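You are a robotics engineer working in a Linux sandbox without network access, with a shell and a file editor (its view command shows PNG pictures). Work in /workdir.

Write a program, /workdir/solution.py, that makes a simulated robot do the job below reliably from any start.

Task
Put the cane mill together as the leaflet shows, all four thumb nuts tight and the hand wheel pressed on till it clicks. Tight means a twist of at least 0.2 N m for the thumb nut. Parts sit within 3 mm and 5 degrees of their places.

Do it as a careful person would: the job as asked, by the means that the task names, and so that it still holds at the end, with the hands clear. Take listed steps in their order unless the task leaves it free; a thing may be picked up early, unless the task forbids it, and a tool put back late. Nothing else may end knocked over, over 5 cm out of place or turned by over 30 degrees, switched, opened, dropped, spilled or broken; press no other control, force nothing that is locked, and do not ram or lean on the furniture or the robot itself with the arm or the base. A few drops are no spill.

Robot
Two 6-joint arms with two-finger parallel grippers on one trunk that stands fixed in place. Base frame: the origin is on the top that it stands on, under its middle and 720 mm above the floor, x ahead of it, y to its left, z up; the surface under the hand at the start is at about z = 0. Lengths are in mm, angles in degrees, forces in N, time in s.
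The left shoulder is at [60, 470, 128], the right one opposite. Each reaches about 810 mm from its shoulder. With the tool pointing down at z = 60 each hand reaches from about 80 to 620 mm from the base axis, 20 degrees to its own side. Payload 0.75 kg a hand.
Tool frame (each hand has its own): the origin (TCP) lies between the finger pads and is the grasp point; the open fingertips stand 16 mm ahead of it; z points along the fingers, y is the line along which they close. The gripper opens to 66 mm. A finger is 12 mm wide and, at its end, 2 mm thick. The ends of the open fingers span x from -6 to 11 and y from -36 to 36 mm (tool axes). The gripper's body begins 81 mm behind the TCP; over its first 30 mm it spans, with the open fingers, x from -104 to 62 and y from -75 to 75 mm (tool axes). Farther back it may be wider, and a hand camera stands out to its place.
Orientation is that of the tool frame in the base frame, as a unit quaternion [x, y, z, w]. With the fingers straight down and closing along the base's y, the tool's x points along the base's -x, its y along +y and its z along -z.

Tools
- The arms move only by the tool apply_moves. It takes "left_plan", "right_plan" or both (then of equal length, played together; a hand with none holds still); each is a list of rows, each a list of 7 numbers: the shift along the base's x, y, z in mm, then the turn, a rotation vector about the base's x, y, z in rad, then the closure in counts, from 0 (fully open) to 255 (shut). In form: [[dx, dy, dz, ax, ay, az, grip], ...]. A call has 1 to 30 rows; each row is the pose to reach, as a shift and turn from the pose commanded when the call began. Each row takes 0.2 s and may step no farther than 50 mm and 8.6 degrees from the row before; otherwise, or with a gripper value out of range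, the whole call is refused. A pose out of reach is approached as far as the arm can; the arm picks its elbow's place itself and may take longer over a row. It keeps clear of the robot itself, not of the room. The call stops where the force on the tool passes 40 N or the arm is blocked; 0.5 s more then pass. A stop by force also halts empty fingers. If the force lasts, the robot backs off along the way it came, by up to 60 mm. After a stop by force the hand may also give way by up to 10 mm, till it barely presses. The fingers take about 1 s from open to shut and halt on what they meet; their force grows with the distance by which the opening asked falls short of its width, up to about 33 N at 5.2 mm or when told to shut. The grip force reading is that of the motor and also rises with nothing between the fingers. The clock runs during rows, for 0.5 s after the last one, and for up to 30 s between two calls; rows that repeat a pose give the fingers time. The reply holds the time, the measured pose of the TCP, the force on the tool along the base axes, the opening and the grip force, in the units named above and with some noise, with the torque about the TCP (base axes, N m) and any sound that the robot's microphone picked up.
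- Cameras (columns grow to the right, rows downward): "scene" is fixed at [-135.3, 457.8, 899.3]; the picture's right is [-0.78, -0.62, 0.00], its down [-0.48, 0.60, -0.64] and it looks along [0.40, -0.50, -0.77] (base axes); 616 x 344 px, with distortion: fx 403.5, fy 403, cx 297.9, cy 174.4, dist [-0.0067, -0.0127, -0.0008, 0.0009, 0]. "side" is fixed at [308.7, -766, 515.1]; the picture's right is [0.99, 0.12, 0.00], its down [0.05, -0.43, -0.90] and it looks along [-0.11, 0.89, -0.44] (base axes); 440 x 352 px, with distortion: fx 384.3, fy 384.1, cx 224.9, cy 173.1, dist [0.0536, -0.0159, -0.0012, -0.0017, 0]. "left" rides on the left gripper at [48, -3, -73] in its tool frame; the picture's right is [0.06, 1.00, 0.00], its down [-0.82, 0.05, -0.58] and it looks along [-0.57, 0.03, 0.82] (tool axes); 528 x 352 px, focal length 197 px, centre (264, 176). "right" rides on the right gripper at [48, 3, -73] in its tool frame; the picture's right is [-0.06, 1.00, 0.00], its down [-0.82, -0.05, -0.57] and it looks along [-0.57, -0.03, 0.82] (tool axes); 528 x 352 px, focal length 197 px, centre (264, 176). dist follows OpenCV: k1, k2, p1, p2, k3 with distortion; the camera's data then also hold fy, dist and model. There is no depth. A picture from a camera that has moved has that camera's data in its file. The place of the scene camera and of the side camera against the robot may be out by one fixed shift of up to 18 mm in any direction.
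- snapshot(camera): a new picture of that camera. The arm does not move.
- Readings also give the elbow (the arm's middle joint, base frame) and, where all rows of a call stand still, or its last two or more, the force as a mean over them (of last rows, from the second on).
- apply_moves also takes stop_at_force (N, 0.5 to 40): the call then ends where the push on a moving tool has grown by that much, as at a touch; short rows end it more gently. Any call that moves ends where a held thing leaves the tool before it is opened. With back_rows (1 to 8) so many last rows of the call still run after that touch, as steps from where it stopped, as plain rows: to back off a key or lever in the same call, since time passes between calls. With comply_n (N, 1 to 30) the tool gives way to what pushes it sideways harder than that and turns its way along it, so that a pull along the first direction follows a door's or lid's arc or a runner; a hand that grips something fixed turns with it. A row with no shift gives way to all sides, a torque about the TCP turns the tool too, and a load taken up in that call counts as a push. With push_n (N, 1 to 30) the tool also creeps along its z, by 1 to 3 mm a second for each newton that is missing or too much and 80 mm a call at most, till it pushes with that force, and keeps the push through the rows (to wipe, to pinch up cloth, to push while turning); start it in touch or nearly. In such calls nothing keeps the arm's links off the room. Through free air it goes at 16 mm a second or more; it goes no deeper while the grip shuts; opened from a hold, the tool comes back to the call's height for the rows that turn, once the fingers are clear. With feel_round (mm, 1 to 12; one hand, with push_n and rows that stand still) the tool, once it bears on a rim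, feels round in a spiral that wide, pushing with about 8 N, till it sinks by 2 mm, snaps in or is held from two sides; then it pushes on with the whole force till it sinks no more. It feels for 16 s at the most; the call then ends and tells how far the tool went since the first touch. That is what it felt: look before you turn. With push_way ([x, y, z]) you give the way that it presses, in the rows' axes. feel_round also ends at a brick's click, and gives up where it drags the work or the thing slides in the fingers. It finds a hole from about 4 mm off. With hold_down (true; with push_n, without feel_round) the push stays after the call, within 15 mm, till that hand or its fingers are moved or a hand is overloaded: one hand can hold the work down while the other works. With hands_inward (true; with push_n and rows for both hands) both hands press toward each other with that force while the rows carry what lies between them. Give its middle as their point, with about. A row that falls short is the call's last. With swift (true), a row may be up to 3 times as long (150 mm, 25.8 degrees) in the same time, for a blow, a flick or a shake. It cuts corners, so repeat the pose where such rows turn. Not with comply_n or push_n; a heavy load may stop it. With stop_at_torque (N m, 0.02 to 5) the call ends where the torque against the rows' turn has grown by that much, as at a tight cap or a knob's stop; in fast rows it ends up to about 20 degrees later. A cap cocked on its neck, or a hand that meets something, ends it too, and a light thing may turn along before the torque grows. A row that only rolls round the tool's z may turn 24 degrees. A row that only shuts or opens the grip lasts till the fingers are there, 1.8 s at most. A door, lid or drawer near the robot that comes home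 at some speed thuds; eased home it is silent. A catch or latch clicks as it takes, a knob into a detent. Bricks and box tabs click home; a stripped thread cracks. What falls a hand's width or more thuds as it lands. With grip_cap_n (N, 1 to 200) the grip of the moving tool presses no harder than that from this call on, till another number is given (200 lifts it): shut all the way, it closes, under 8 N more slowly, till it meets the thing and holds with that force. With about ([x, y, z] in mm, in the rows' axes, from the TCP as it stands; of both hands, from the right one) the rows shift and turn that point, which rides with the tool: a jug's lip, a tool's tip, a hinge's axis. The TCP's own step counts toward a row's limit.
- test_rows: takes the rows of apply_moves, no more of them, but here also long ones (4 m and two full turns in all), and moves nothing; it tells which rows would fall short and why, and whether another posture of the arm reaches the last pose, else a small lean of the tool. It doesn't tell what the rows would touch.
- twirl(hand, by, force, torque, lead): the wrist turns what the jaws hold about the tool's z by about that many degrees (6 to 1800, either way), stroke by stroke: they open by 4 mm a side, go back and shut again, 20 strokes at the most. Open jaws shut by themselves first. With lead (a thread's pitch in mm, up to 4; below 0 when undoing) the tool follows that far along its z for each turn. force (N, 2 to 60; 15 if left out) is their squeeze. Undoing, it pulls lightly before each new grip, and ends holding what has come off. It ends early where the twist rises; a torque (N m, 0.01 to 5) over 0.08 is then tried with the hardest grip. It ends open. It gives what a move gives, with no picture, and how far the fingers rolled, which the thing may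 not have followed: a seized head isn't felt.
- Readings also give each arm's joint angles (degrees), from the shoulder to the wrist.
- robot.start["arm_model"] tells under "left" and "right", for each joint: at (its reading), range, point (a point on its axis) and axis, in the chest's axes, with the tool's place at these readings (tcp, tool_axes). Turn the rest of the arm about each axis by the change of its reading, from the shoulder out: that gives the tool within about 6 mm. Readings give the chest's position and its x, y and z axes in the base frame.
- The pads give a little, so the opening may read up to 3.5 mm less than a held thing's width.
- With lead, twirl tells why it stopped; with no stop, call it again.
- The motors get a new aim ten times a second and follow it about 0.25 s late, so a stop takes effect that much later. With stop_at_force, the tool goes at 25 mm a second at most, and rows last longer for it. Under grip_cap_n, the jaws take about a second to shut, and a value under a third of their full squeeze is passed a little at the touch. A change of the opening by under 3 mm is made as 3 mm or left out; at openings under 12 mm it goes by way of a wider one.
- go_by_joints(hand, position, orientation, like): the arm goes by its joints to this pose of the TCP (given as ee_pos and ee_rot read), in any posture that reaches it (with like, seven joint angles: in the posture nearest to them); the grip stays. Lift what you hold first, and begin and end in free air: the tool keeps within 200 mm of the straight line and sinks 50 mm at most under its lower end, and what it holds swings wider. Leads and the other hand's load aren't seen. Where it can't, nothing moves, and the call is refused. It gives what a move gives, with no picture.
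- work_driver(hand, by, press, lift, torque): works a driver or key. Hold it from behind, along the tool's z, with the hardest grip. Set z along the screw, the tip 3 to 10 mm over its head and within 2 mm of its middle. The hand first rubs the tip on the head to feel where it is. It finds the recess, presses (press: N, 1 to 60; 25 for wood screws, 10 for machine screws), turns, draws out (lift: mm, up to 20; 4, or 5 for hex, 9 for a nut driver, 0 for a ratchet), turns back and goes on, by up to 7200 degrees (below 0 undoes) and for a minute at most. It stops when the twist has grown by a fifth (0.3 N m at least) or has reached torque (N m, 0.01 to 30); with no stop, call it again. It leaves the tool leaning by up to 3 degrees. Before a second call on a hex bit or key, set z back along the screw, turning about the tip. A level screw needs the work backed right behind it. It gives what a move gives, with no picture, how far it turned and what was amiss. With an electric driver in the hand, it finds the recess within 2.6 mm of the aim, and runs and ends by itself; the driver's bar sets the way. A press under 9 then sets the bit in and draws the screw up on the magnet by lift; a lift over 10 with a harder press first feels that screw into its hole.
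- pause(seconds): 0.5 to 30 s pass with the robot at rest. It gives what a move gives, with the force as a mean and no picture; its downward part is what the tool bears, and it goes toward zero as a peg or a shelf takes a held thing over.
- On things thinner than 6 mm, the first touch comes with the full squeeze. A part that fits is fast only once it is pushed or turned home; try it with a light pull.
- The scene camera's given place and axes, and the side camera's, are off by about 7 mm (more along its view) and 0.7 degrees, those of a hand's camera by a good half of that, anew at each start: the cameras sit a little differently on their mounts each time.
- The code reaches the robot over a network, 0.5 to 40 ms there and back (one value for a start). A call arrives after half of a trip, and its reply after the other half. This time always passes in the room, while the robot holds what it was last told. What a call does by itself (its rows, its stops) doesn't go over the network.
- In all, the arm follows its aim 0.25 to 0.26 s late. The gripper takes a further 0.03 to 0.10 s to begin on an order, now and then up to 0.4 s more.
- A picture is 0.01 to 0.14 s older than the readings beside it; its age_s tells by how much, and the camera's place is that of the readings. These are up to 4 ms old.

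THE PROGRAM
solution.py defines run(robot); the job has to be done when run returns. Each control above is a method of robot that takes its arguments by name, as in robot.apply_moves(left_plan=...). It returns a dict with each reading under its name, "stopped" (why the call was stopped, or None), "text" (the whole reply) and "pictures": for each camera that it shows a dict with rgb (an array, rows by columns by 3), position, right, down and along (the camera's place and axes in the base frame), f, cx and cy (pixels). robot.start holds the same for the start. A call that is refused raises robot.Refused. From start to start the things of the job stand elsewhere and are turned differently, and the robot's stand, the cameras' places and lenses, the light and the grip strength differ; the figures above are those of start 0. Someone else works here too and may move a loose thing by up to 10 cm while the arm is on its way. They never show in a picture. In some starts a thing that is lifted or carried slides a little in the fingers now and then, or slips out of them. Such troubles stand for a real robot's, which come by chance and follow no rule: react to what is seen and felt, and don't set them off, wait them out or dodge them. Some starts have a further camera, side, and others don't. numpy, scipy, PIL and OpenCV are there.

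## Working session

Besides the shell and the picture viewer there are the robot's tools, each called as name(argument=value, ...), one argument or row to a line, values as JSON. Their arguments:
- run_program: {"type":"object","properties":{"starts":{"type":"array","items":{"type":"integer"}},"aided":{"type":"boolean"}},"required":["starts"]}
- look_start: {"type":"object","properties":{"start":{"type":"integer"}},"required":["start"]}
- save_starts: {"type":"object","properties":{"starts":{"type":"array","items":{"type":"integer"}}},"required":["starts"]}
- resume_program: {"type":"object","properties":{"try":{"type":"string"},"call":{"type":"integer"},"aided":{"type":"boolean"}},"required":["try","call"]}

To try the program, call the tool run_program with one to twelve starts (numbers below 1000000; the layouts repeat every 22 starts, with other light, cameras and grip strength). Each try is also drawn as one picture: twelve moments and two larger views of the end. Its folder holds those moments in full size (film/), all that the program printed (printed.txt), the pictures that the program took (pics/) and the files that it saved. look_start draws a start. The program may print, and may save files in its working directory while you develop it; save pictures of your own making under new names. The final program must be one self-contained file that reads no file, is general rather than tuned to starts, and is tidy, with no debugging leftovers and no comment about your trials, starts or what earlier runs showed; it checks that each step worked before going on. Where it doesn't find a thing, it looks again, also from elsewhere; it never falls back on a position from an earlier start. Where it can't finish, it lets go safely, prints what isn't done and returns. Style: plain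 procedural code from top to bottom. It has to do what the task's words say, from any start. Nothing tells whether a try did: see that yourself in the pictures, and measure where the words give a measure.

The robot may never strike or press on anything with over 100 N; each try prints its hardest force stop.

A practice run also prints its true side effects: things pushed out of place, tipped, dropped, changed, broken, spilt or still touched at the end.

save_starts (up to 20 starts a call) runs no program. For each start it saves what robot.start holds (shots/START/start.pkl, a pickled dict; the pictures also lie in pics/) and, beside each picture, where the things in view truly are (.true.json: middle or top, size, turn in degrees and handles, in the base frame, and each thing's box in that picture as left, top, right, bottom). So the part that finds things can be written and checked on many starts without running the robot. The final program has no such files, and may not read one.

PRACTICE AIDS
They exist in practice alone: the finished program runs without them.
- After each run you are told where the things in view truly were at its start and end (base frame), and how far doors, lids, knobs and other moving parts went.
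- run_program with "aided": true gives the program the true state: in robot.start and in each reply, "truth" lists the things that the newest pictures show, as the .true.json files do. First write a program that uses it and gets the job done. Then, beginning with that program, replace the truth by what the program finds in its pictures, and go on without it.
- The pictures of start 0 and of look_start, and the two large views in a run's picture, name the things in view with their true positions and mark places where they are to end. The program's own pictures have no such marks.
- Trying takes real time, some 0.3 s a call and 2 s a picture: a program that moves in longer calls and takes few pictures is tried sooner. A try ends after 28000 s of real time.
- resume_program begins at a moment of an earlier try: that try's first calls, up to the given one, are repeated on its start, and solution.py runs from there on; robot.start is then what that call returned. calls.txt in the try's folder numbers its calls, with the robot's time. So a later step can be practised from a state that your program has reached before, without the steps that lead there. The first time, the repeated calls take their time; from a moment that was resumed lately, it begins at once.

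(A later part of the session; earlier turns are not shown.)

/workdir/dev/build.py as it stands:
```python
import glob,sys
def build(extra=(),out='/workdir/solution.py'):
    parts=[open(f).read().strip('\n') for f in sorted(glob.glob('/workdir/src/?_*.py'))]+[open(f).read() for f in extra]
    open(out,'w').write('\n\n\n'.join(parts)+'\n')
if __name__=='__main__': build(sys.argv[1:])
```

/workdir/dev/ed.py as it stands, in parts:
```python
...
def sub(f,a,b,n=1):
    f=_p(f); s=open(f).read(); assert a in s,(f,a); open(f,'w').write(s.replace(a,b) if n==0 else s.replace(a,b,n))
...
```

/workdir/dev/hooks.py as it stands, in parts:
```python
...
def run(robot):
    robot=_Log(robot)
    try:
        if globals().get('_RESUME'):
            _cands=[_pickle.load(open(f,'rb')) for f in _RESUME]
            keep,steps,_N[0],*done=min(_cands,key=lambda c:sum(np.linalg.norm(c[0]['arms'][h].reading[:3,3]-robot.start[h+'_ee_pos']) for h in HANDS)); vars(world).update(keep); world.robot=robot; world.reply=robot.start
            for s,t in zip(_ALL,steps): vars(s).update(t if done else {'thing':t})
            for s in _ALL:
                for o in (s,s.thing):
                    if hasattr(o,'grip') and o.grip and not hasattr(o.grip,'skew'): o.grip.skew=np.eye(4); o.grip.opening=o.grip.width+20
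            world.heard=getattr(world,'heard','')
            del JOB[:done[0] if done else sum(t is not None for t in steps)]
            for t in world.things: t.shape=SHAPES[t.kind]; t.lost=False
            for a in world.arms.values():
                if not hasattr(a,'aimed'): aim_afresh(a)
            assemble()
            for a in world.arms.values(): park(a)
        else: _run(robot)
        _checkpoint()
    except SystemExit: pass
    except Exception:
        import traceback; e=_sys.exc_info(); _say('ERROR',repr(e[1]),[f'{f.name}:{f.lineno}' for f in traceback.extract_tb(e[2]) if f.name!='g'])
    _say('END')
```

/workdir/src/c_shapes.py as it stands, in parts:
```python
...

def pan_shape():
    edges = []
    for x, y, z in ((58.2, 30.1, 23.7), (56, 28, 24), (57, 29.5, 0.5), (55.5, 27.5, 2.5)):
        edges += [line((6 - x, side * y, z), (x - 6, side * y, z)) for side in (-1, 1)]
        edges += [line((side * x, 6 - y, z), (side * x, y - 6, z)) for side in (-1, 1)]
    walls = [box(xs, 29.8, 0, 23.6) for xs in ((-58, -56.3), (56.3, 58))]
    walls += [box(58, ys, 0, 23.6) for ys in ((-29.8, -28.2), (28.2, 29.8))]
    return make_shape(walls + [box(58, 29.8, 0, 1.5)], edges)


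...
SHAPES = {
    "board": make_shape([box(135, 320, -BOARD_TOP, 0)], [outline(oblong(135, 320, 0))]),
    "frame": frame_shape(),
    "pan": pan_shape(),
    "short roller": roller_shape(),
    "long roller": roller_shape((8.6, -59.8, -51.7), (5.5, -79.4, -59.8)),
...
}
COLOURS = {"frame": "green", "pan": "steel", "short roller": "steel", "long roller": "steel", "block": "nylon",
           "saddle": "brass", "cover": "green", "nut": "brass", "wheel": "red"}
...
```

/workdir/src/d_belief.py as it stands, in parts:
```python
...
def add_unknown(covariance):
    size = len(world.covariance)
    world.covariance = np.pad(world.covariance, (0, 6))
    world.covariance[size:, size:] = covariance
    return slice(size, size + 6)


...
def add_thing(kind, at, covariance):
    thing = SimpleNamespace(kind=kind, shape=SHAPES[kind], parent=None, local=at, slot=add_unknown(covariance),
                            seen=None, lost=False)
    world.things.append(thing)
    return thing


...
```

```bash
cd /workdir/dev && python3 - <<'EOF'
from ed import *
sub('c_shapes.py','''def pan_shape():
    edges = []
    for x, y, z in ((58.2, 30.1, 23.7), (56, 28, 24), (57, 29.5, 0.5), (55.5, 27.5, 2.5)):''','''def pan_shape(*loops):
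    edges = []
    for x, y, z in loops:''')
sub('c_shapes.py','''"pan": pan_shape(),''','''"pan": pan_shape((58.2, 29.5, 22.5), (56, 29.2, 0)),''')
sub('c_shapes.py','''COLOURS = {"frame"''','''# From close by, the pan also shows the inner edges of its rim and of its floor.
CLOSE_SHAPES = {**SHAPES, "pan": pan_shape((58.2, 30.1, 23.7), (56, 28, 24), (57, 29.5, 0.5), (55.5, 27.5, 2.5))}
COLOURS = {"frame"''')
sub('d_belief.py','''    thing = SimpleNamespace(kind=kind, shape=SHAPES[kind], parent=None, local=at, slot=add_unknown(covariance),
                            seen=None, lost=False)''','''    thing = SimpleNamespace(kind=kind, shape=CLOSE_SHAPES[kind], parent=None, local=at, slot=add_unknown(covariance),
                            seen=None, lost=False)''')
EOF
sed -i 's/t.shape=SHAPES\[t.kind\]; t.lost=False/t.shape=CLOSE_SHAPES[t.kind]; t.lost=False/' hooks.py; cd ..; python3 dev/tr.py 045_start50 738 766 2 | cut -c1-130; sed -n 1,95p src/k_nuts.py
```

```text
738 LOOK r fr+75 bo+82 co+68 nu+80 nu+78 nu+76
739 r 1 [4 -6.3 -27.9] F [0 2 9] w 38.6 [285.9 -30.4 173.9]
740 r 1 [-2.8 4.2 10.2] F [-3 -6 -3] w 38.7 [285.6 -30.9 174.1]
741 r 1 [0.9 3.1 5 ] F [-4 -6 -3] w 38.7 [287.2 -27.6 179.7]
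742 r 1 [-2.7 -3.3 2.2] F [6 9 2] w 38.7 [285.9 -28.1 176 ]
743 r 1 [2.6 0.7 -4.2] F [5 7 5] w 25.6 [286.2 -28.5 175.7]
744 r 28 [-0.1 0.1 -1 ] F [5 8 2] w 24.2 stop_at=0.15 [286.2 -26.4 174.8]
745 r 1 [0 0 0] F [1 2 -1] w 39.0 [284.9 -28 174.9]
746 r 1 [-0.7 0.3 14.6] F [1 2 -4] w 39.0 [286.1 -29.3 180.5]
747 r 15 [0 0 -0] F [6 10 3] w 39.0 [285.8 -26 186.2]
748 LOOK r fr+77 bo+82 co+67 nu+83 nu+79 nu+79
749 r 1 [3.6 -6 -27.6] F [1 3 10] w 39.0 [287 -31.2 173.9]
750 r 1 [-2.7 4.7 5.9] F [-5 -8 -2] w 39.0 [286.9 -31.3 174 ]
751 r 1 [-1 2.9 2.7] F [-5 -9 -3] w 39.0 [285.9 -29.1 174.5]
752 r 1 [0 0.1 14.8] F [1 1 -3] w 39.0 [287.2 -27.5 176 ]
753 r 1 [1.8 -1.3 -8 ] F [4 6 1] w 24.8 [288.2 -27 176.7]
754 r 28 [-0.1 0.1 -1 ] F [1 0 4] w 23.7 stop_at=0.15 [290.5 -32.9 176.4] row 9 (right hand): grew
755 r 1 [0 0 0] F [-2 -5 -2] w 38.7 [289.5 -32 176.8]
756 r 1 [-5.5 5.6 12.7] F [0 2 -2] w 38.7 [283.5 -25.2 180.1]
757 r 4 [0 0 -0] F [-5 -8 -2] w 38.7 [280 -25.4 190.3]
758 LOOK r fr+74 bo+81 co+68 nu+83 nu+78 nu+76
759 r 2 [5.6 -5.7 -19.8] F [-2 4 18] w 38.2 [280.1 -24.9 190.2]
760 r 2 [5.6 -4.1 -16.1] F [-8 -3 23] w 38.1 [280.3 -24.9 189.7]
761 r 2 [5.5 -3.7 -13.4] F [-10 -6 29] w 37.8 [280.6 -24.8 189.4]
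761 TROUBLE the hand meets something
762 go_by r 1 [0 0 0] F [0 -2 9] w 38.6 [280.1 -24.6 190 ]
763 r 1 [0 0 0] F [0 0 2] w 50.6 [278.4 -23.9 184.3]
764 r 1 [1 1.8 1.1] F [-5 -9 -3] w 50.6 [279 -24.5 181.1]
765 r 2 [-3.1 0.3 27.1] F [-1 -3 -4] w 50.6 [279.7 -23.3 200.1]
766 r 3 [0.3 2.2 18.5] F [-5 -8 -5] w 50.6 [280.3 -21.2 226.9]
766 PLAN_STROKES 0.4s right (-150, 150)
# ---------------------------------------------------------------- the thumb nuts

NUT_OPENING, NUT_GRIP_HEIGHT, TIGHT = 39.0, 18.5, 0.2


def spindle(arm):
    return np.degrees(joints_now(arm)[5])


def over_nut(arm, step, angle, height=0.0):
    """The tool's pose upright on the nut's axis, with the last joint at that angle."""
    z = np.clip(on_frame(step.thing)[2, 3], COVER_TOP, STUD_TOP) + NUT_GRIP_HEIGHT + height
    tool = where(world.frame) @ shift(*step.seat[:2, 3], z) @ DOWN
    return tool @ spin(Z, angle - np.degrees(joints_at(arm, tool)[5]))


def plan_strokes(step):
    """The hand that best turns the nut, and the widest span of its last joint that has room."""
    arm = min(world.arms.values(), key=lambda arm: strain_along(arm, over_nut(arm, step, 0), 30 * Z))
    others, spans = obstacles(but=step.thing), [[]]
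    for angle in range(-150, 151, 10):
        if np.isfinite(crowding(arm, over_nut(arm, step, angle), 10 * Z, NUT_OPENING, others)):
            spans[-1].append(angle)
        else:
            spans.append([])
    span = max(spans, key=len)
    need(len(span) > 6, "there is no room to turn the nut")
    return arm, span[0], span[-1]


def grip_nut(arm, step, angle):
    """Lifts the open fingers off the cover, turns them to that angle, centres them on the nut and shuts them."""
    glide(arm, over_nut(arm, step, spindle(arm), 4))
    roll(arm, angle - spindle(arm))
    loosen(step.thing, spread([0.5, 0.5, 1.0], 1))
    look(arm, step.thing)
    home_in(arm, over_nut(arm, step, spindle(arm)), 2.0, 2.0, tries=6)
    set_opening(arm, 0)
    need(22 < arm.opening < 28, "the fingers missed the nut")


def twist(arm, steps, enough=np.inf):
    """Turns on in small steps until the wrist bears enough torque. Tells how much it bore, with its own friction."""
    torques = [0.0, 0.0]
    while len(torques) < 2 + steps and min(torques[-2:]) < enough:
        roll(arm, 3)
        torques.append(-np.dot(world.reply[arm.hand + "_moment"], arm.reading[:3, 2]))
    return np.convolve(torques, [0.5, 0.5]).max()


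def tighten(step):
    """Runs the nut down stroke by stroke, then nips it up and measures the twist that it takes."""
    arm, first, last = plan_strokes(step)
    use(arm)
    set_opening(arm, NUT_OPENING)
    travel(arm, over_nut(arm, step, first, 35))
    aim_afresh(arm)
    friction = twist(arm, 4)
    confirm(arm, step.thing)
    home_in(arm, over_nut(arm, step, spindle(arm), 14), 2.5, 2.0, tries=4)
    torque, seated = 0.0, on_frame(step.thing)[2, 3] < COVER_TOP + 2.5
    for count in range(6 + 5400 // (last - first)):
        grip_nut(arm, step, first + (count % 3 * 7 if seated else 0))
        torque = twist(arm, 7, friction + TIGHT + 0.06) - friction if seated else 0.0
        if torque < 0.07:
            angle, low = spindle(arm), on_frame(step.thing)[2, 3] < COVER_TOP + 3.5
            seated = not roll(arm, last - angle, PITCH * (last - angle) / 360, 11 if low else 20, stop_at_torque=0.15)
            step.thing.local = shift(0, 0, -PITCH * (spindle(arm) - angle) / 360) @ step.thing.local
        set_opening(arm, NUT_OPENING)
        if torque > TIGHT + 0.02:
            break
    retreat(arm, 35 * Z)
    look(arm, step.thing)
    need(torque > TIGHT + 0.02, "the nut doesn't get tight")
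    need(on_frame(step.thing)[2, 3] < COVER_TOP + 3.5, "the nut binds before it is down")


# ---------------------------------------------------------------- the hand wheel

GEAR_FACE, ROLLER_PLAY = 62.4, 2.9


def back_roller(arm):
    """Sets the shut fingertips against the gear at the long roller's far end."""
    def behind(distance, angle):
        end = on_frame(LONG_ROLLER.thing)[1, 3] + GEAR_FACE
        return where(world.frame) @ shift(0, end + distance, 117) @ spin(X, 90) @ spin(Z, angle) @ shift(-PINCH[0], 0, -16)

    away, others = -45 * way_out(WHEEL), obstacles(arm)
    angle = min(range(0, 360, 15), key=lambda angle: strain_along(arm, behind(13, angle), away * [1, 1, 0])
                + crowding(arm, behind(13, angle), away, 0, others))
    set_opening(arm, 40)
    travel(arm, behind(50, angle))
    look(arm, LONG_ROLLER.thing)
    set_opening(arm, 0)
```

```bash
cd /workdir; ls; ls src dev; wc -l src/*.py; cat dev/mk.sh
```

```text
dev
pics
runs
shots
solution.py
src
start0
dev:
ba.py
ba0.pkl
base0.py
build.py
drop.py
drops.py
dropstat.py
ed.py
geo.py
hooks.py
kin.py
lib.py
logwrap.py
mk.sh
mont.py
plot.py
pmodels.py
pvis.py
rep.py
rlog.py
see.py
smoke.py
t1.py
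t10.py
t11.py
t12.py
t13.py
t14.py
t15.py
t16.py
t17.py
t18.py
t19.py
t2.py
t20.py
t21.py
t22.py
t23.py
t24.py
t25.py
t26.py
t27.py
t28.py
t29.py
t3.py
t30.py
t31.py
t32.py
t33.py
t34.py
t35.py
t4.py
t5.py
t6.py
t7.py
t8.py
t9.py
tr.py

src:
a_geo.py
b_kin.py
c_shapes.py
d_belief.py
e_vision.py
f_look.py
g_move.py
h_plan.py
i_find.py
j_task.py
k_nuts.py
l_run.py
   73 src/a_geo.py
   41 src/b_kin.py
  214 src/c_shapes.py
  175 src/d_belief.py
  159 src/e_vision.py
  213 src/f_look.py
  223 src/g_move.py
  191 src/h_plan.py
  128 src/i_find.py
  236 src/j_task.py
  148 src/k_nuts.py
   80 src/l_run.py
 1881 total
#!/bin/bash
# usage: mk.sh [checkpoint|-] [stop step]
cd /workdir; : > /tmp/opts.py
[ -n "$1" ] && [ "$1" != - ] && echo "_RESUME=['/workdir/runs/'+f for f in '$1'.split(',')]" >> /tmp/opts.py
[ -n "$2" ] && echo "_STOP='$2'" >> /tmp/opts.py
python3 dev/build.py dev/hooks.py /tmp/opts.py $3 && python3 -m py_compile solution.py && rm -rf __pycache__
[ "$1" == - ] && python3 dev/smoke.py 2>&1 | tail -4
```

```bash
cd /workdir; cat src/k_nuts.py src/l_run.py
```

```text
# ---------------------------------------------------------------- the thumb nuts

NUT_OPENING, NUT_GRIP_HEIGHT, TIGHT = 39.0, 18.5, 0.2


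def spindle(arm):
    return np.degrees(joints_now(arm)[5])


def over_nut(arm, step, angle, height=0.0):
    """The tool's pose upright on the nut's axis, with the last joint at that angle."""
    z = np.clip(on_frame(step.thing)[2, 3], COVER_TOP, STUD_TOP) + NUT_GRIP_HEIGHT + height
    tool = where(world.frame) @ shift(*step.seat[:2, 3], z) @ DOWN
    return tool @ spin(Z, angle - np.degrees(joints_at(arm, tool)[5]))


def plan_strokes(step):
    """The hand that best turns the nut, and the widest span of its last joint that has room."""
    arm = min(world.arms.values(), key=lambda arm: strain_along(arm, over_nut(arm, step, 0), 30 * Z))
    others, spans = obstacles(but=step.thing), [[]]
    for angle in range(-150, 151, 10):
        if np.isfinite(crowding(arm, over_nut(arm, step, angle), 10 * Z, NUT_OPENING, others)):
            spans[-1].append(angle)
        else:
            spans.append([])
    span = max(spans, key=len)
    need(len(span) > 6, "there is no room to turn the nut")
    return arm, span[0], span[-1]


def grip_nut(arm, step, angle):
    """Lifts the open fingers off the cover, turns them to that angle, centres them on the nut and shuts them."""
    glide(arm, over_nut(arm, step, spindle(arm), 4))
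    roll(arm, angle - spindle(arm))
    loosen(step.thing, spread([0.5, 0.5, 1.0], 1))
    look(arm, step.thing)
    home_in(arm, over_nut(arm, step, spindle(arm)), 2.0, 2.0, tries=6)
    set_opening(arm, 0)
    need(22 < arm.opening < 28, "the fingers missed the nut")


def twist(arm, steps, enough=np.inf):
    """Turns on in small steps until the wrist bears enough torque. Tells how much it bore, with its own friction."""
    torques = [0.0, 0.0]
    while len(torques) < 2 + steps and min(torques[-2:]) < enough:
        roll(arm, 3)
        torques.append(-np.dot(world.reply[arm.hand + "_moment"], arm.reading[:3, 2]))
    return np.convolve(torques, [0.5, 0.5]).max()


def tighten(step):
    """Runs the nut down stroke by stroke, then nips it up and measures the twist that it takes."""
    arm, first, last = plan_strokes(step)
    use(arm)
    set_opening(arm, NUT_OPENING)
    travel(arm, over_nut(arm, step, first, 35))
    aim_afresh(arm)
    friction = twist(arm, 4)
    confirm(arm, step.thing)
    home_in(arm, over_nut(arm, step, spindle(arm), 14), 2.5, 2.0, tries=4)
    torque, seated = 0.0, on_frame(step.thing)[2, 3] < COVER_TOP + 2.5
    for count in range(6 + 5400 // (last - first)):
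        grip_nut(arm, step, first + (count % 3 * 7 if seated else 0))
        torque = twist(arm, 7, friction + TIGHT + 0.06) - friction if seated else 0.0
        if torque < 0.07:
            angle, low = spindle(arm), on_frame(step.thing)[2, 3] < COVER_TOP + 3.5
            seated = not roll(arm, last - angle, PITCH * (last - angle) / 360, 11 if low else 20, stop_at_torque=0.15)
            step.thing.local = shift(0, 0, -PITCH * (spindle(arm) - angle) / 360) @ step.thing.local
        set_opening(arm, NUT_OPENING)
        if torque > TIGHT + 0.02:
            break
    retreat(arm, 35 * Z)
    look(arm, step.thing)
    need(torque > TIGHT + 0.02, "the nut doesn't get tight")
    need(on_frame(step.thing)[2, 3] < COVER_TOP + 3.5, "the nut binds before it is down")


# ---------------------------------------------------------------- the hand wheel

GEAR_FACE, ROLLER_PLAY = 62.4, 2.9


def back_roller(arm):
    """Sets the shut fingertips against the gear at the long roller's far end."""
    def behind(distance, angle):
        end = on_frame(LONG_ROLLER.thing)[1, 3] + GEAR_FACE
        return where(world.frame) @ shift(0, end + distance, 117) @ spin(X, 90) @ spin(Z, angle) @ shift(-PINCH[0], 0, -16)

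    away, others = -45 * way_out(WHEEL), obstacles(arm)
    angle = min(range(0, 360, 15), key=lambda angle: strain_along(arm, behind(13, angle), away * [1, 1, 0])
                + crowding(arm, behind(13, angle), away, 0, others))
    set_opening(arm, 40)
    travel(arm, behind(50, angle))
    look(arm, LONG_ROLLER.thing)
    set_opening(arm, 0)
    home_in(arm, behind(15, angle), 3, tries=4)
    home_in(arm, behind(2, angle), 3, tries=4)


def clicked():
    """Whether the wheel was heard to snap home, and not to pop off since."""
    return max(world.heard.rfind("snap"), world.heard.rfind("click")) > world.heard.rfind("pop")


def squeeze_wheel(step):
    """Slides the wheel onto the long roller and squeezes it ever harder between the two hands until it clicks."""
    arm, other = sorted(world.arms.values(), key=lambda arm: arm is not step.arm)
    enter(step)
    back_roller(other)
    inward, backing = as_read(arm, -way_out(step)), as_read(other, way_out(step))
    call("apply_moves", **{hand + "_plan": [[0, 0, 0, 0, 0, 0, 255]] * 8 for hand in HANDS}, push_n=6, hands_inward=True)
    for force in np.minimum(np.arange(10, 46, 2), 35):
        if not clicked():
            bear((arm, force * inward), (other, force * backing))
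    for force in (12, 4, 0):
        bear((arm, force * inward), (other, force * backing))
    retreat(other, -45 * way_out(step))
    need(clicked(), "the wheel doesn't click home")


def centre_roller(step):
    """Pulls the wheel lightly until its roller meets the stop, and pushes it from there to the middle of its play."""
    arm, inward = step.arm, as_read(step.arm, -way_out(step))
    for force in (6, 10, 10, 10, 10):
        bear((arm, -force * inward))
    step.thing.local = pose((ROLLER_PLAY - misfit(step)[0]) * way_out(step) @ where(arm)[:3, :3]) @ step.thing.local
    for _ in range(20):
        pushing = -force_on(arm) @ inward
        if misfit(step)[0] > 0.6 and pushing < 16:
            bear((arm, max(pushing + 2.5, 2) * inward))
    for _ in range(3):
        bear((arm, 0))
    LONG_ROLLER.thing.local = LONG_ROLLER.seat


def fit_wheel(step):
    """Presses the wheel on, or takes hold of it again where it is on, and leaves it and its roller in their places."""
    if step.thing and step.thing.parent is world.frame:
        grasp(step.thing, step, ABOVE, way_out(step))
    else:
        world.heard = world.heard if step.thing and step.thing.parent else ""
        fetch(step)
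    if not clicked():
        squeeze_wheel(step)
    centre_roller(step)
    let_go(step.thing, world.frame, on_frame(step.thing), spread([0.6, 2, 0.6], 1.5), 50 * way_out(step))
    look_over(where(step.thing)[:3, 3], 2)
    need(clicked() and abs(misfit(step)[0]) < 2, "the wheel doesn't sit right")
# ---------------------------------------------------------------- the job

STACK = [PAN, SHORT_ROLLER, *BLOCKS, LONG_ROLLER, *SADDLES, COVER]
JOB = ([(fit, step) for step in STACK] + [(action, step) for step in NUTS for action in (fit, tighten)]
       + [(tighten, step) for step in NUTS] + [(fit_wheel, WHEEL)])


def attempt(action, *arguments, **options):
    """Tells whether the action went through, and prints the trouble if it didn't."""
    try:
        action(*arguments, **options)
        return True
    except (RuntimeError, ValueError, world.robot.Refused) as trouble:
        print("Trouble:", str(trouble).split(";")[0])
        return False


def draw_back(step):
    """Gets the hands clear of the work; a part that isn't fast yet comes along."""
    for arm in world.arms.values():
        if apart(where(arm), rest_pose(arm))[0] > 40:
            aim_afresh(arm)
            if not held_by(arm):
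                set_opening(arm, min(arm.opening + 12, 66))
                if rooms([(gripper_shape(round(arm.opening)), where(arm))], obstacles(arm), 16).min() < 15:
                    retreat(arm, -45 * where(arm)[:3, 2] if abs(where(arm)[2, 2]) < 0.4 else 45 * Z)
            elif misfit(step)[1] < 15 and misfit(step)[0] < step.entry + 10 and not (step is WHEEL and clicked()):
                retreat(arm, (step.entry + 16 - misfit(step)[0]) * way_out(step))


def recover(step):
    """Draws back, and finds what has gone missing."""
    draw_back(step)
    for thing in [thing for thing in world.things if thing.lost]:
        if not (thing is step.thing and found_on_way_in(step)):
            find_again(thing)


def carry_out(action, step):
    return attempt(action, step) or any(attempt(recover, step) and attempt(action, step) for _ in range(7))


def let_go_safely(step):
    """Puts a part that is still held back where it was taken, or else down where it is."""
    attempt(draw_back, step)
    thing = step.thing
    if thing and is_arm(thing.parent) and not (step is WHEEL and clicked()):
        if not attempt(set_down, thing, thing.home) and is_arm(thing.parent):
            attempt(glide, thing.parent, shift(0, 0, -where(thing)[2, 3]) @ where(thing.parent), stop_at_force=12)
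    if thing and is_arm(thing.parent):
        attempt(let_go, thing, None, where(thing), spread(5, 5), -45 * where(thing.parent)[:3, 2])


def assemble():
    while JOB and carry_out(*JOB[0]):
        JOB.pop(0)
    if JOB:
        let_go_safely(JOB[0][1])


def unfold():
    """Takes the hands up and back from wherever they begin, and parks them."""
    for arm in world.arms.values():
        x, y, z = arm.reading[:3, 3]
        glide(arm, pose([min(x, 240), y, max(z, 250)], arm.reading[:3, :3]), 25)
    for arm in world.arms.values():
        park(arm)
        aim_afresh(arm)


def run(robot):
    world.robot, world.reply = robot, robot.start
    for hand in HANDS:
        add_arm(hand, robot.start)
    if any(attempt(unfold) for _ in range(3)) and any(attempt(survey) for _ in range(3)):
        assemble()
    for arm in world.arms.values():
        attempt(park, arm)
    undone = dict.fromkeys(step.name for _, step in JOB)
    print("Not done: " + ", ".join(undone) if undone else "The mill is put together.")
```

```bash
cd /workdir; cat src/j_task.py src/i_find.py
```

```text
# ---------------------------------------------------------------- taking and leaving things

def confirm(arm, thing):
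    """Looks, and makes sure that the thing is about where it should be. One that is held or fitted may be hidden."""
    look(arm, thing)
    if not thing.seen and (thing.seen is False or thing.parent is None):
        thing.lost = thing.parent is None
        raise RuntimeError(f"the {thing.kind} isn't seen where it should be")


def grasp(thing, plan, approach=ABOVE, way=Z):
    """Comes from that far along that way, looking as it goes, and shuts the fingers on the thing.

    A grip that fails costs more from then on.
    """
    arm, grip = plan.arm, plan.grip

    def over(height):
        return pose(height * way) @ where(thing) @ grip.at @ grip.skew

    grip.cost += 2
    use(arm)
    set_opening(arm, grip.opening)
    travel(arm, over(approach))
    if thing.parent is None:
        loosen(thing, resting_doubt(thing.kind, 3, 3))
    confirm(arm, thing)
    for height in np.arange(22, approach - 10, 25)[::-1]:
        home_in(arm, over(height), 3, tries=4)
    confirm(arm, thing)
    need(clearances(arm, over(0), 22 * way, arm.opening - 4, obstacles(but=thing)).min() > 0,
         f"there is no room for the fingers round the {thing.kind}")
    home_in(arm, over(8), 2.5, tries=4, point=PINCH)
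    home_in(arm, over(0), 1.8, point=PINCH)
    set_opening(arm, 0)
    need(max(grip.width - 4, 0.6) < arm.opening < grip.width + 3, f"the fingers missed the {thing.kind}")
    thing.grip, grip.cost = grip, grip.cost - 2
    attach(thing, arm, spread(1.5, 2.5))


def pick_up(thing, plan, home):
    """Lifts the thing; home is where it goes if it has to be put down."""
    thing.home = home
    grasp(thing, plan)
    glide(plan.arm, shift(0, 0, ABOVE) @ where(plan.arm))
    confirm(plan.arm, thing)


def let_go(thing, parent, at, doubt, away):
    """Opens the fingers and backs off; the thing should then have about that pose on that parent."""
    arm = thing.parent
    set_opening(arm, arm.opening + 12)
    attach(thing, parent, doubt)
    thing.local = at
    retreat(arm, away)
    look(arm, thing)


def set_down(thing, goal):
    arm = thing.parent

    def over(height):
        return shift(0, 0, height) @ goal @ inverse(thing.local)

    travel(arm, over(ABOVE))
    look(arm)
    for height, mm in ((20, 3), (8, 2.5), (0, 2)):
        home_in(arm, over(height), mm, tries=4, point=thing.local[:3, 3])
    let_go(thing, None, settled(thing.kind, where(thing)), resting_doubt(thing.kind, 4, 4), ABOVE * Z)


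# ---------------------------------------------------------------- putting parts in their seats
# A seat is a pose in the frame's axes. A part goes in against the direction out, over the last
# entry mm; one that is let go drop mm short slides home by itself.

def make_step(name, kind, seat, entry, drop=0.0, gate=None, out=Z):
    turns = range(0, 360, 18) if kind in ROUND else (0, 180)
    return SimpleNamespace(name=name, kind=kind, seats=[seat @ spin(Z, angle) for angle in turns], seat=seat,
                           entry=entry, drop=drop, gate=gate, out=out, thing=None)


THREAD_TOP, COVER_TOP, PITCH = 155.0, 144.2, 1.25
PAN = make_step("juice pan", "pan", shift(0, 0, BASE_TOP), 143, gate=63)
SHORT_ROLLER = make_step("short roller", "short roller", shift(0, 0, CHEEK_TOP) @ spin(X, -90), 108, gate=28)
BLOCKS = [make_step(hand + " block", "block", shift(0, 40 * SIDE[hand], CHEEK_TOP), 87, 4) for hand in HANDS[::-1]]
LONG_ROLLER = make_step("long roller", "long roller", shift(0, 0, 117) @ spin(X, -90), 66, gate=28)
SADDLES = [make_step(hand + " saddle", "saddle", shift(0, 40 * SIDE[hand], 117), 45, 10) for hand in HANDS]
COVER = make_step("cover", "cover", shift(0, 0, 141), 21)
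NUTS = [make_step(f"thumb nut {1 + index}", "nut", shift(*STUDS[stud], THREAD_TOP), STUD_TOP - THREAD_TOP)
        for index, stud in enumerate((0, 3, 1, 2))]
WHEEL = make_step("hand wheel", "wheel", shift(0, -59.8, 117) @ spin(X, 90), 20, out=-Y)


def on_frame(thing):
    return inverse(where(world.frame)) @ where(thing)


def misfit(step):
    """How far out of its seat the part still is, how far beside it, and by how many degrees it is turned."""
    off = gap(step.seat, on_frame(step.thing))
    if step.kind in ROUND:
        off[3:] = np.arccos(np.clip(step.seat[:3, 2] @ on_frame(step.thing)[:3, 2], -1, 1)) * X
    height = off[:3] @ step.out
    return height, np.linalg.norm(off[:3] - height * step.out), np.degrees(np.linalg.norm(off[3:]))


def way_out(step):
    return where(world.frame)[:3, :3] @ step.out


def tool_for(step, height, aside=np.zeros(3)):
    """The tool's pose that holds the part so far out of its seat."""
    return where(world.frame) @ pose(height * step.out + aside) @ step.seat @ inverse(step.thing.local)


def fetch(step):
    """Picks the part up in a grip that lets it go to its seat; where there is none, by way of another spot."""
    if step.thing and step.thing.parent and step.thing.grip is step.grip:
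        return
    frame, step.grip = where(world.frame), None
    goals = [frame @ pose(step.drop * step.out) @ seat for seat in step.seats]
    away = (step.entry + 15 - step.drop) * way_out(step)
    loose = [thing for thing in world.things if thing.kind == step.kind and not thing.parent]
    step.thing = thing = step.thing or min(loose, key=lambda thing: apart(where(thing), goals[0])[0])
    for _ in range(4):
        if thing.parent:
            set_down(thing, thing.home)
        plan = plan_carry(thing, where(thing), goals, GRIPS[step.kind], away)
        if plan:
            step.arm, step.grip, step.seat = plan.arm, plan.grip, pose(-step.drop * step.out) @ inverse(frame) @ plan.goal
            return pick_up(thing, plan, where(thing))
        stopover = plan_shifting(thing, goals, away)
        need(stopover, f"no hand can take the {step.kind}")
        pick_up(thing, stopover, stopover.goal)
    raise RuntimeError(f"no hand can bring the {step.kind} to its seat")


def feel_in(step, depth):
    """Presses the part on lightly until it is that near its seat, trying round about where it sticks."""
    before, stuck = np.inf, 0
    for _ in range(22):
        height = misfit(step)[0]
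        if height < depth:
            return True
        stuck, before = (stuck + 1 if height > before - 0.7 else 0), height
        aside = min(stuck // 3, 2) * spin(step.out, 137 * stuck)[:3, 0]
        press(step.thing.parent, tool_for(step, max(height - (1 if stuck else 3), depth - 1), aside), -way_out(step), 5)
    return False


def enter(step):
    """Brings the part before its seat. One with holes is then felt onto its studs or its shaft."""
    thing, arm = step.thing, step.thing.parent
    travel(arm, tool_for(step, step.entry + 16))
    loosen(world.frame, resting_doubt("frame", 1, 0.5))
    confirm(arm, thing)
    fitted = [other for other in world.things if other.parent is world.frame]
    world.frame.lost = world.frame.seen is False and not any(other.seen for other in fitted)
    need(not world.frame.lost, "the frame isn't where it was")
    away = (step.entry - step.drop) * way_out(step)
    if clearances(arm, tool_for(step, step.drop), away, arm.opening, obstacles(but=thing)).min() < -1.5:
        set_down(thing, thing.home)
        raise RuntimeError(f"the {step.kind} has slid too far in the fingers")
    home_in(arm, tool_for(step, step.entry + 8), 2.5, tries=5, point=thing.local[:3, 3])
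    look(arm)
    if not step.gate:
        depth = step.entry - (10 if step is WHEEL else 4.5)
        feel_in(step, depth)
        look(arm)
        need(misfit(step)[0] < depth + 1.5 and misfit(step)[1] < 5.5, f"the {step.kind} doesn't go on")


def descend(step, height):
    """Takes the part down to that height over its seat, in short stretches, feeling its way past each snag."""
    for _ in range(12):
        left = misfit(step)[0] - height
        if left < 2:
            return
        stretch = min(left, 30, 0.6 * left + 1 if left < 20 else left - 6)
        glide(step.thing.parent, tool_for(step, height + left - stretch), stop_at_force=16)
        still = misfit(step)[0] - height
        if still > max(left - 0.6 * stretch, 3) and not feel_in(step, height + max(still - 3, 2.5)):
            return


def lower(step):
    """Takes the part down to its seat. One that goes between the cheeks is lined up again just above them."""
    arm = step.thing.parent
    if step.gate and misfit(step)[0] > step.gate:
        descend(step, step.gate)
        look(arm)
        home_in(arm, tool_for(step, step.gate), 1.8, tries=6, point=step.thing.local[:3, 3])
    for _ in range(2):
        if misfit(step)[0] > step.drop + 2:
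            descend(step, step.drop)
            look(arm)
    for _ in range(6 if step.gate else 0):
        if misfit(step)[1] > 1.2:
            glide(arm, tool_for(step, 0.5))
    need(misfit(step)[0] < step.drop + 3.5 and misfit(step)[1] < 5, f"the {step.kind} doesn't go down")


def sits(step):
    height, beside, degrees = misfit(step)
    return abs(height) < 3.5 and beside < (2.4 if step.gate else 3.5) and degrees < 7


def fit(step):
    """Puts a part into its seat from above, or mends how it sits there."""
    if step.thing and step.thing.parent is world.frame:
        grasp(step.thing, step, max(step.entry + 15, ABOVE))
    else:
        fetch(step)
        enter(step)
    if step.kind != "nut":
        lower(step)
    doubt = spread([0.6, 2.0 if step.gate else 0.6, 1 + step.drop / 5], 1.5)
    let_go(step.thing, world.frame, step.seat, doubt, max(step.entry + 12 - misfit(step)[0], 35) * Z)
    if not step.thing.seen:
        look_over(where(step.thing)[:3, 3], 2, step.thing)
    step.thing.lost = not step.thing.seen
    need(step.thing.seen, f"the {step.kind} isn't seen in its seat")
    need(sits(step), f"the {step.kind} doesn't sit right")


def found_on_way_in(step):
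    """Whether a part that went missing near its seat is in it, or caught on its way in."""
    thing = step.thing
    for height, doubt in ((0, 2), (step.entry / 2, step.entry / 3)) if misfit(step)[1] < 30 else ():
        attach(thing, world.frame, spread(1 + doubt * abs(step.out), 2))
        thing.local, thing.lost = pose(height * step.out) @ step.seat, False
        look_over(where(thing)[:3, 3], 3, thing)
        thing.lost = not thing.seen
        if thing.seen:
            return True
    return False
# ---------------------------------------------------------------- finding the parts

KIT = ("wheel", "cover", "saddle", "saddle", "nut", "nut", "nut", "nut", "pan", "short roller", "short roller",
       "block", "block")
VIEWPOINTS = ((200, 170, 230, -65, 10), (290, 170, 210, -120, 5), (230, 270, 140, -85, 0),
              (185, 240, 150, 0, -14), (210, 190, 150, 80, -5), (190, 90, 225, -15, -14), (200, 190, 190, -165, 0))


def viewpoint(arm, x, y, z, yaw, pitch):
    side = SIDE[arm.hand]
    return shift(x, side * y, z) @ spin(Z, side * yaw) @ spin(Y, -pitch) @ DOWN


def find_frame(arm, view):
    found = search("frame", [view], [], doubt=spread([8, 8, 10], [3, 3, 7]))
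    if found:
        world.frame = add_thing("frame", settled("frame", found.at), resting_doubt("frame", 30, 10))
        fuse(arm, world.frame, found.match)
        world.board = add_thing("board", where(world.frame) @ shift(-45, 0, 0), spread([8, 8, 0.05], [0.02, 0.02, 1.5]))


def look_around(scatter):
    """Each free hand looks over its half of the board, from the viewpoints or scattered about them."""
    for arm in free_arms():
        use(arm)
        set_opening(arm, 66)
        for spot in VIEWPOINTS:
            tool = viewpoint(arm, *(spot + scatter * world.chance.uniform([-25, -10, 0, -30, -5], [10, 40, 25, 30, 5])))
            if np.isfinite(strain(arm.hand, joints_at(arm, tool)) + crowding(arm, tool, Z, 66, obstacles(arm))):
                travel(arm, tool)
                view = look(arm)
                if world.frame is None:
                    find_frame(arm, view)


def look_over(point, count, *sought):
    """Looks down at a point from that many sides, or until the sought things are seen."""
    tools = np.array([grip.at for height in (130, 180, 230)
                      for grip in grips_at([point], from_above(30), range(-45, 46, 15), 66, (0, 0, height))])
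    arms, others = free_arms(), obstacles()
    costs = np.array([strain_along(arm, tools, 10 * Z) for arm in arms]) + np.linalg.norm(tools[:, :3, 3] - point, axis=1) / 50
    while count and np.isfinite(costs.min()):
        hand, index = np.unravel_index(costs.argmin(), costs.shape)
        costs[hand, index] = np.inf
        if crowding(arms[hand], tools[index], 10 * Z, 66, others) == 0:
            use(arms[hand])
            travel(arms[hand], tools[index])
            set_opening(arms[hand], 66)
            look(arms[hand], *(thing for thing in world.things if thing.parent is None))
            costs += 3 * np.maximum(tools[:, :3, 0] @ tools[index, :3, 0], 0) + 2 * (np.arange(len(arms)) != hand)[:, None]
            count = 0 if sought and all(thing.seen for thing in sought) else count - 1


def fresh(views):
    """The views, with their places worked out from what is now known of the arms."""
    for view in views:
        view.at = true_chain(view.arm, view.joints)[0] @ view.arm.mount
    return views


def locate(kind):
    """The resting pose of a thing of this kind that isn't known yet. Looks again until it shows."""
    for scatter in (0.5, 1, 1, None):
        found = search(kind, fresh(world.views), world.things) or search(kind, world.views, world.things, 20)
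        if found:
            return settled(kind, found.at)
        need(scatter, f"the {kind} is nowhere to be seen")
        look_around(scatter)


def search_anyhow(kind):
    """As search, in all recent views and for a thing that may have fallen; others may have been knocked aside."""
    views, known = fresh(world.views), [thing for thing in known_things() if thing.parent or thing.seen is not False]
    laid = search(kind, views, known, 12)
    fallen = None if laid and laid.quality > 0.78 else search(kind, views, known, 10, fallen=True)
    return fallen if not laid or fallen and fallen.quality > laid.quality + 0.03 else laid


def seek(kind, point):
    """The pose of a thing that isn't known, seen from close by. Begins at the point, and looks farther if need be."""
    for scatter in (0, 0.5, 1, 1):
        world.views = []
        look_over(point * [1, 1, 0] + BOARD_TOP * Z, 3)
        found = search_anyhow(kind)
        if found and np.linalg.norm((found.at[:3, 3] - point)[:2]) < 80:
            return found.at
        if not found:
            look_around(scatter)
            found = search_anyhow(kind)
        point = found.at[:3, 3] if found else point
    raise RuntimeError(f"the {kind} is nowhere to be seen")


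def find_again(thing):
    """Finds a thing that has slipped or been moved, however it lies."""
    thing.parent, thing.local = None, settled(thing.kind, where(thing))
    at = seek(thing.kind, thing.local[:3, 3])
    flat = settled(thing.kind, at)
    rests = "roller" not in thing.kind and (np.array(apart(at, flat)) < [5, 35 / np.sqrt(thing.shape.radius)]).all()
    thing.local, thing.lost = flat if rests else at, False
    forget(thing.slot, resting_doubt(thing.kind, 3, 3) if rests else spread(3, 3))
    if thing.kind == "short roller":
        tell_rollers_apart(0.25)


def tell_rollers_apart(margin):
    """Of two loose rollers, the long one is the one with more steel beyond its short end."""
    rollers = {thing.kind: thing for thing in world.things if "roller" in thing.kind and thing.parent is None}
    steel, stub = [view.colours["steel"] for view in world.views], np.outer(range(-76, -55, 2), Z)
    shown = {kind: painted(world.views, steel, place(where(roller), stub)).mean() for kind, roller in rollers.items()}
    if len(rollers) == 2 and shown["short roller"] > shown["long roller"] + margin:
        short, long = rollers["short roller"], rollers["long roller"]
        short.local, short.slot, long.local, long.slot = long.local, long.slot, short.local, short.slot


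def survey():
    """Finds the frame and the parts that aren't known yet."""
    for scatter in (0, 1, 1):
        if world.frame is None:
            look_around(scatter)
    need(world.frame, "the frame is nowhere to be seen")
    for kind in KIT[len(world.things) - 2:]:
        add_thing(kind, locate(kind), resting_doubt(kind, 2, 2))
    rollers = [thing for thing in world.things if thing.kind == "short roller"]
    rollers[0].kind, rollers[0].shape = "long roller", SHAPES["long roller"]
    tell_rollers_apart(0)
    for roller in rollers:
        world.fixtures.append((CRADLE, pose([*where(roller)[:2, 3], BOARD_TOP], where(world.board)[:3, :3])))
```

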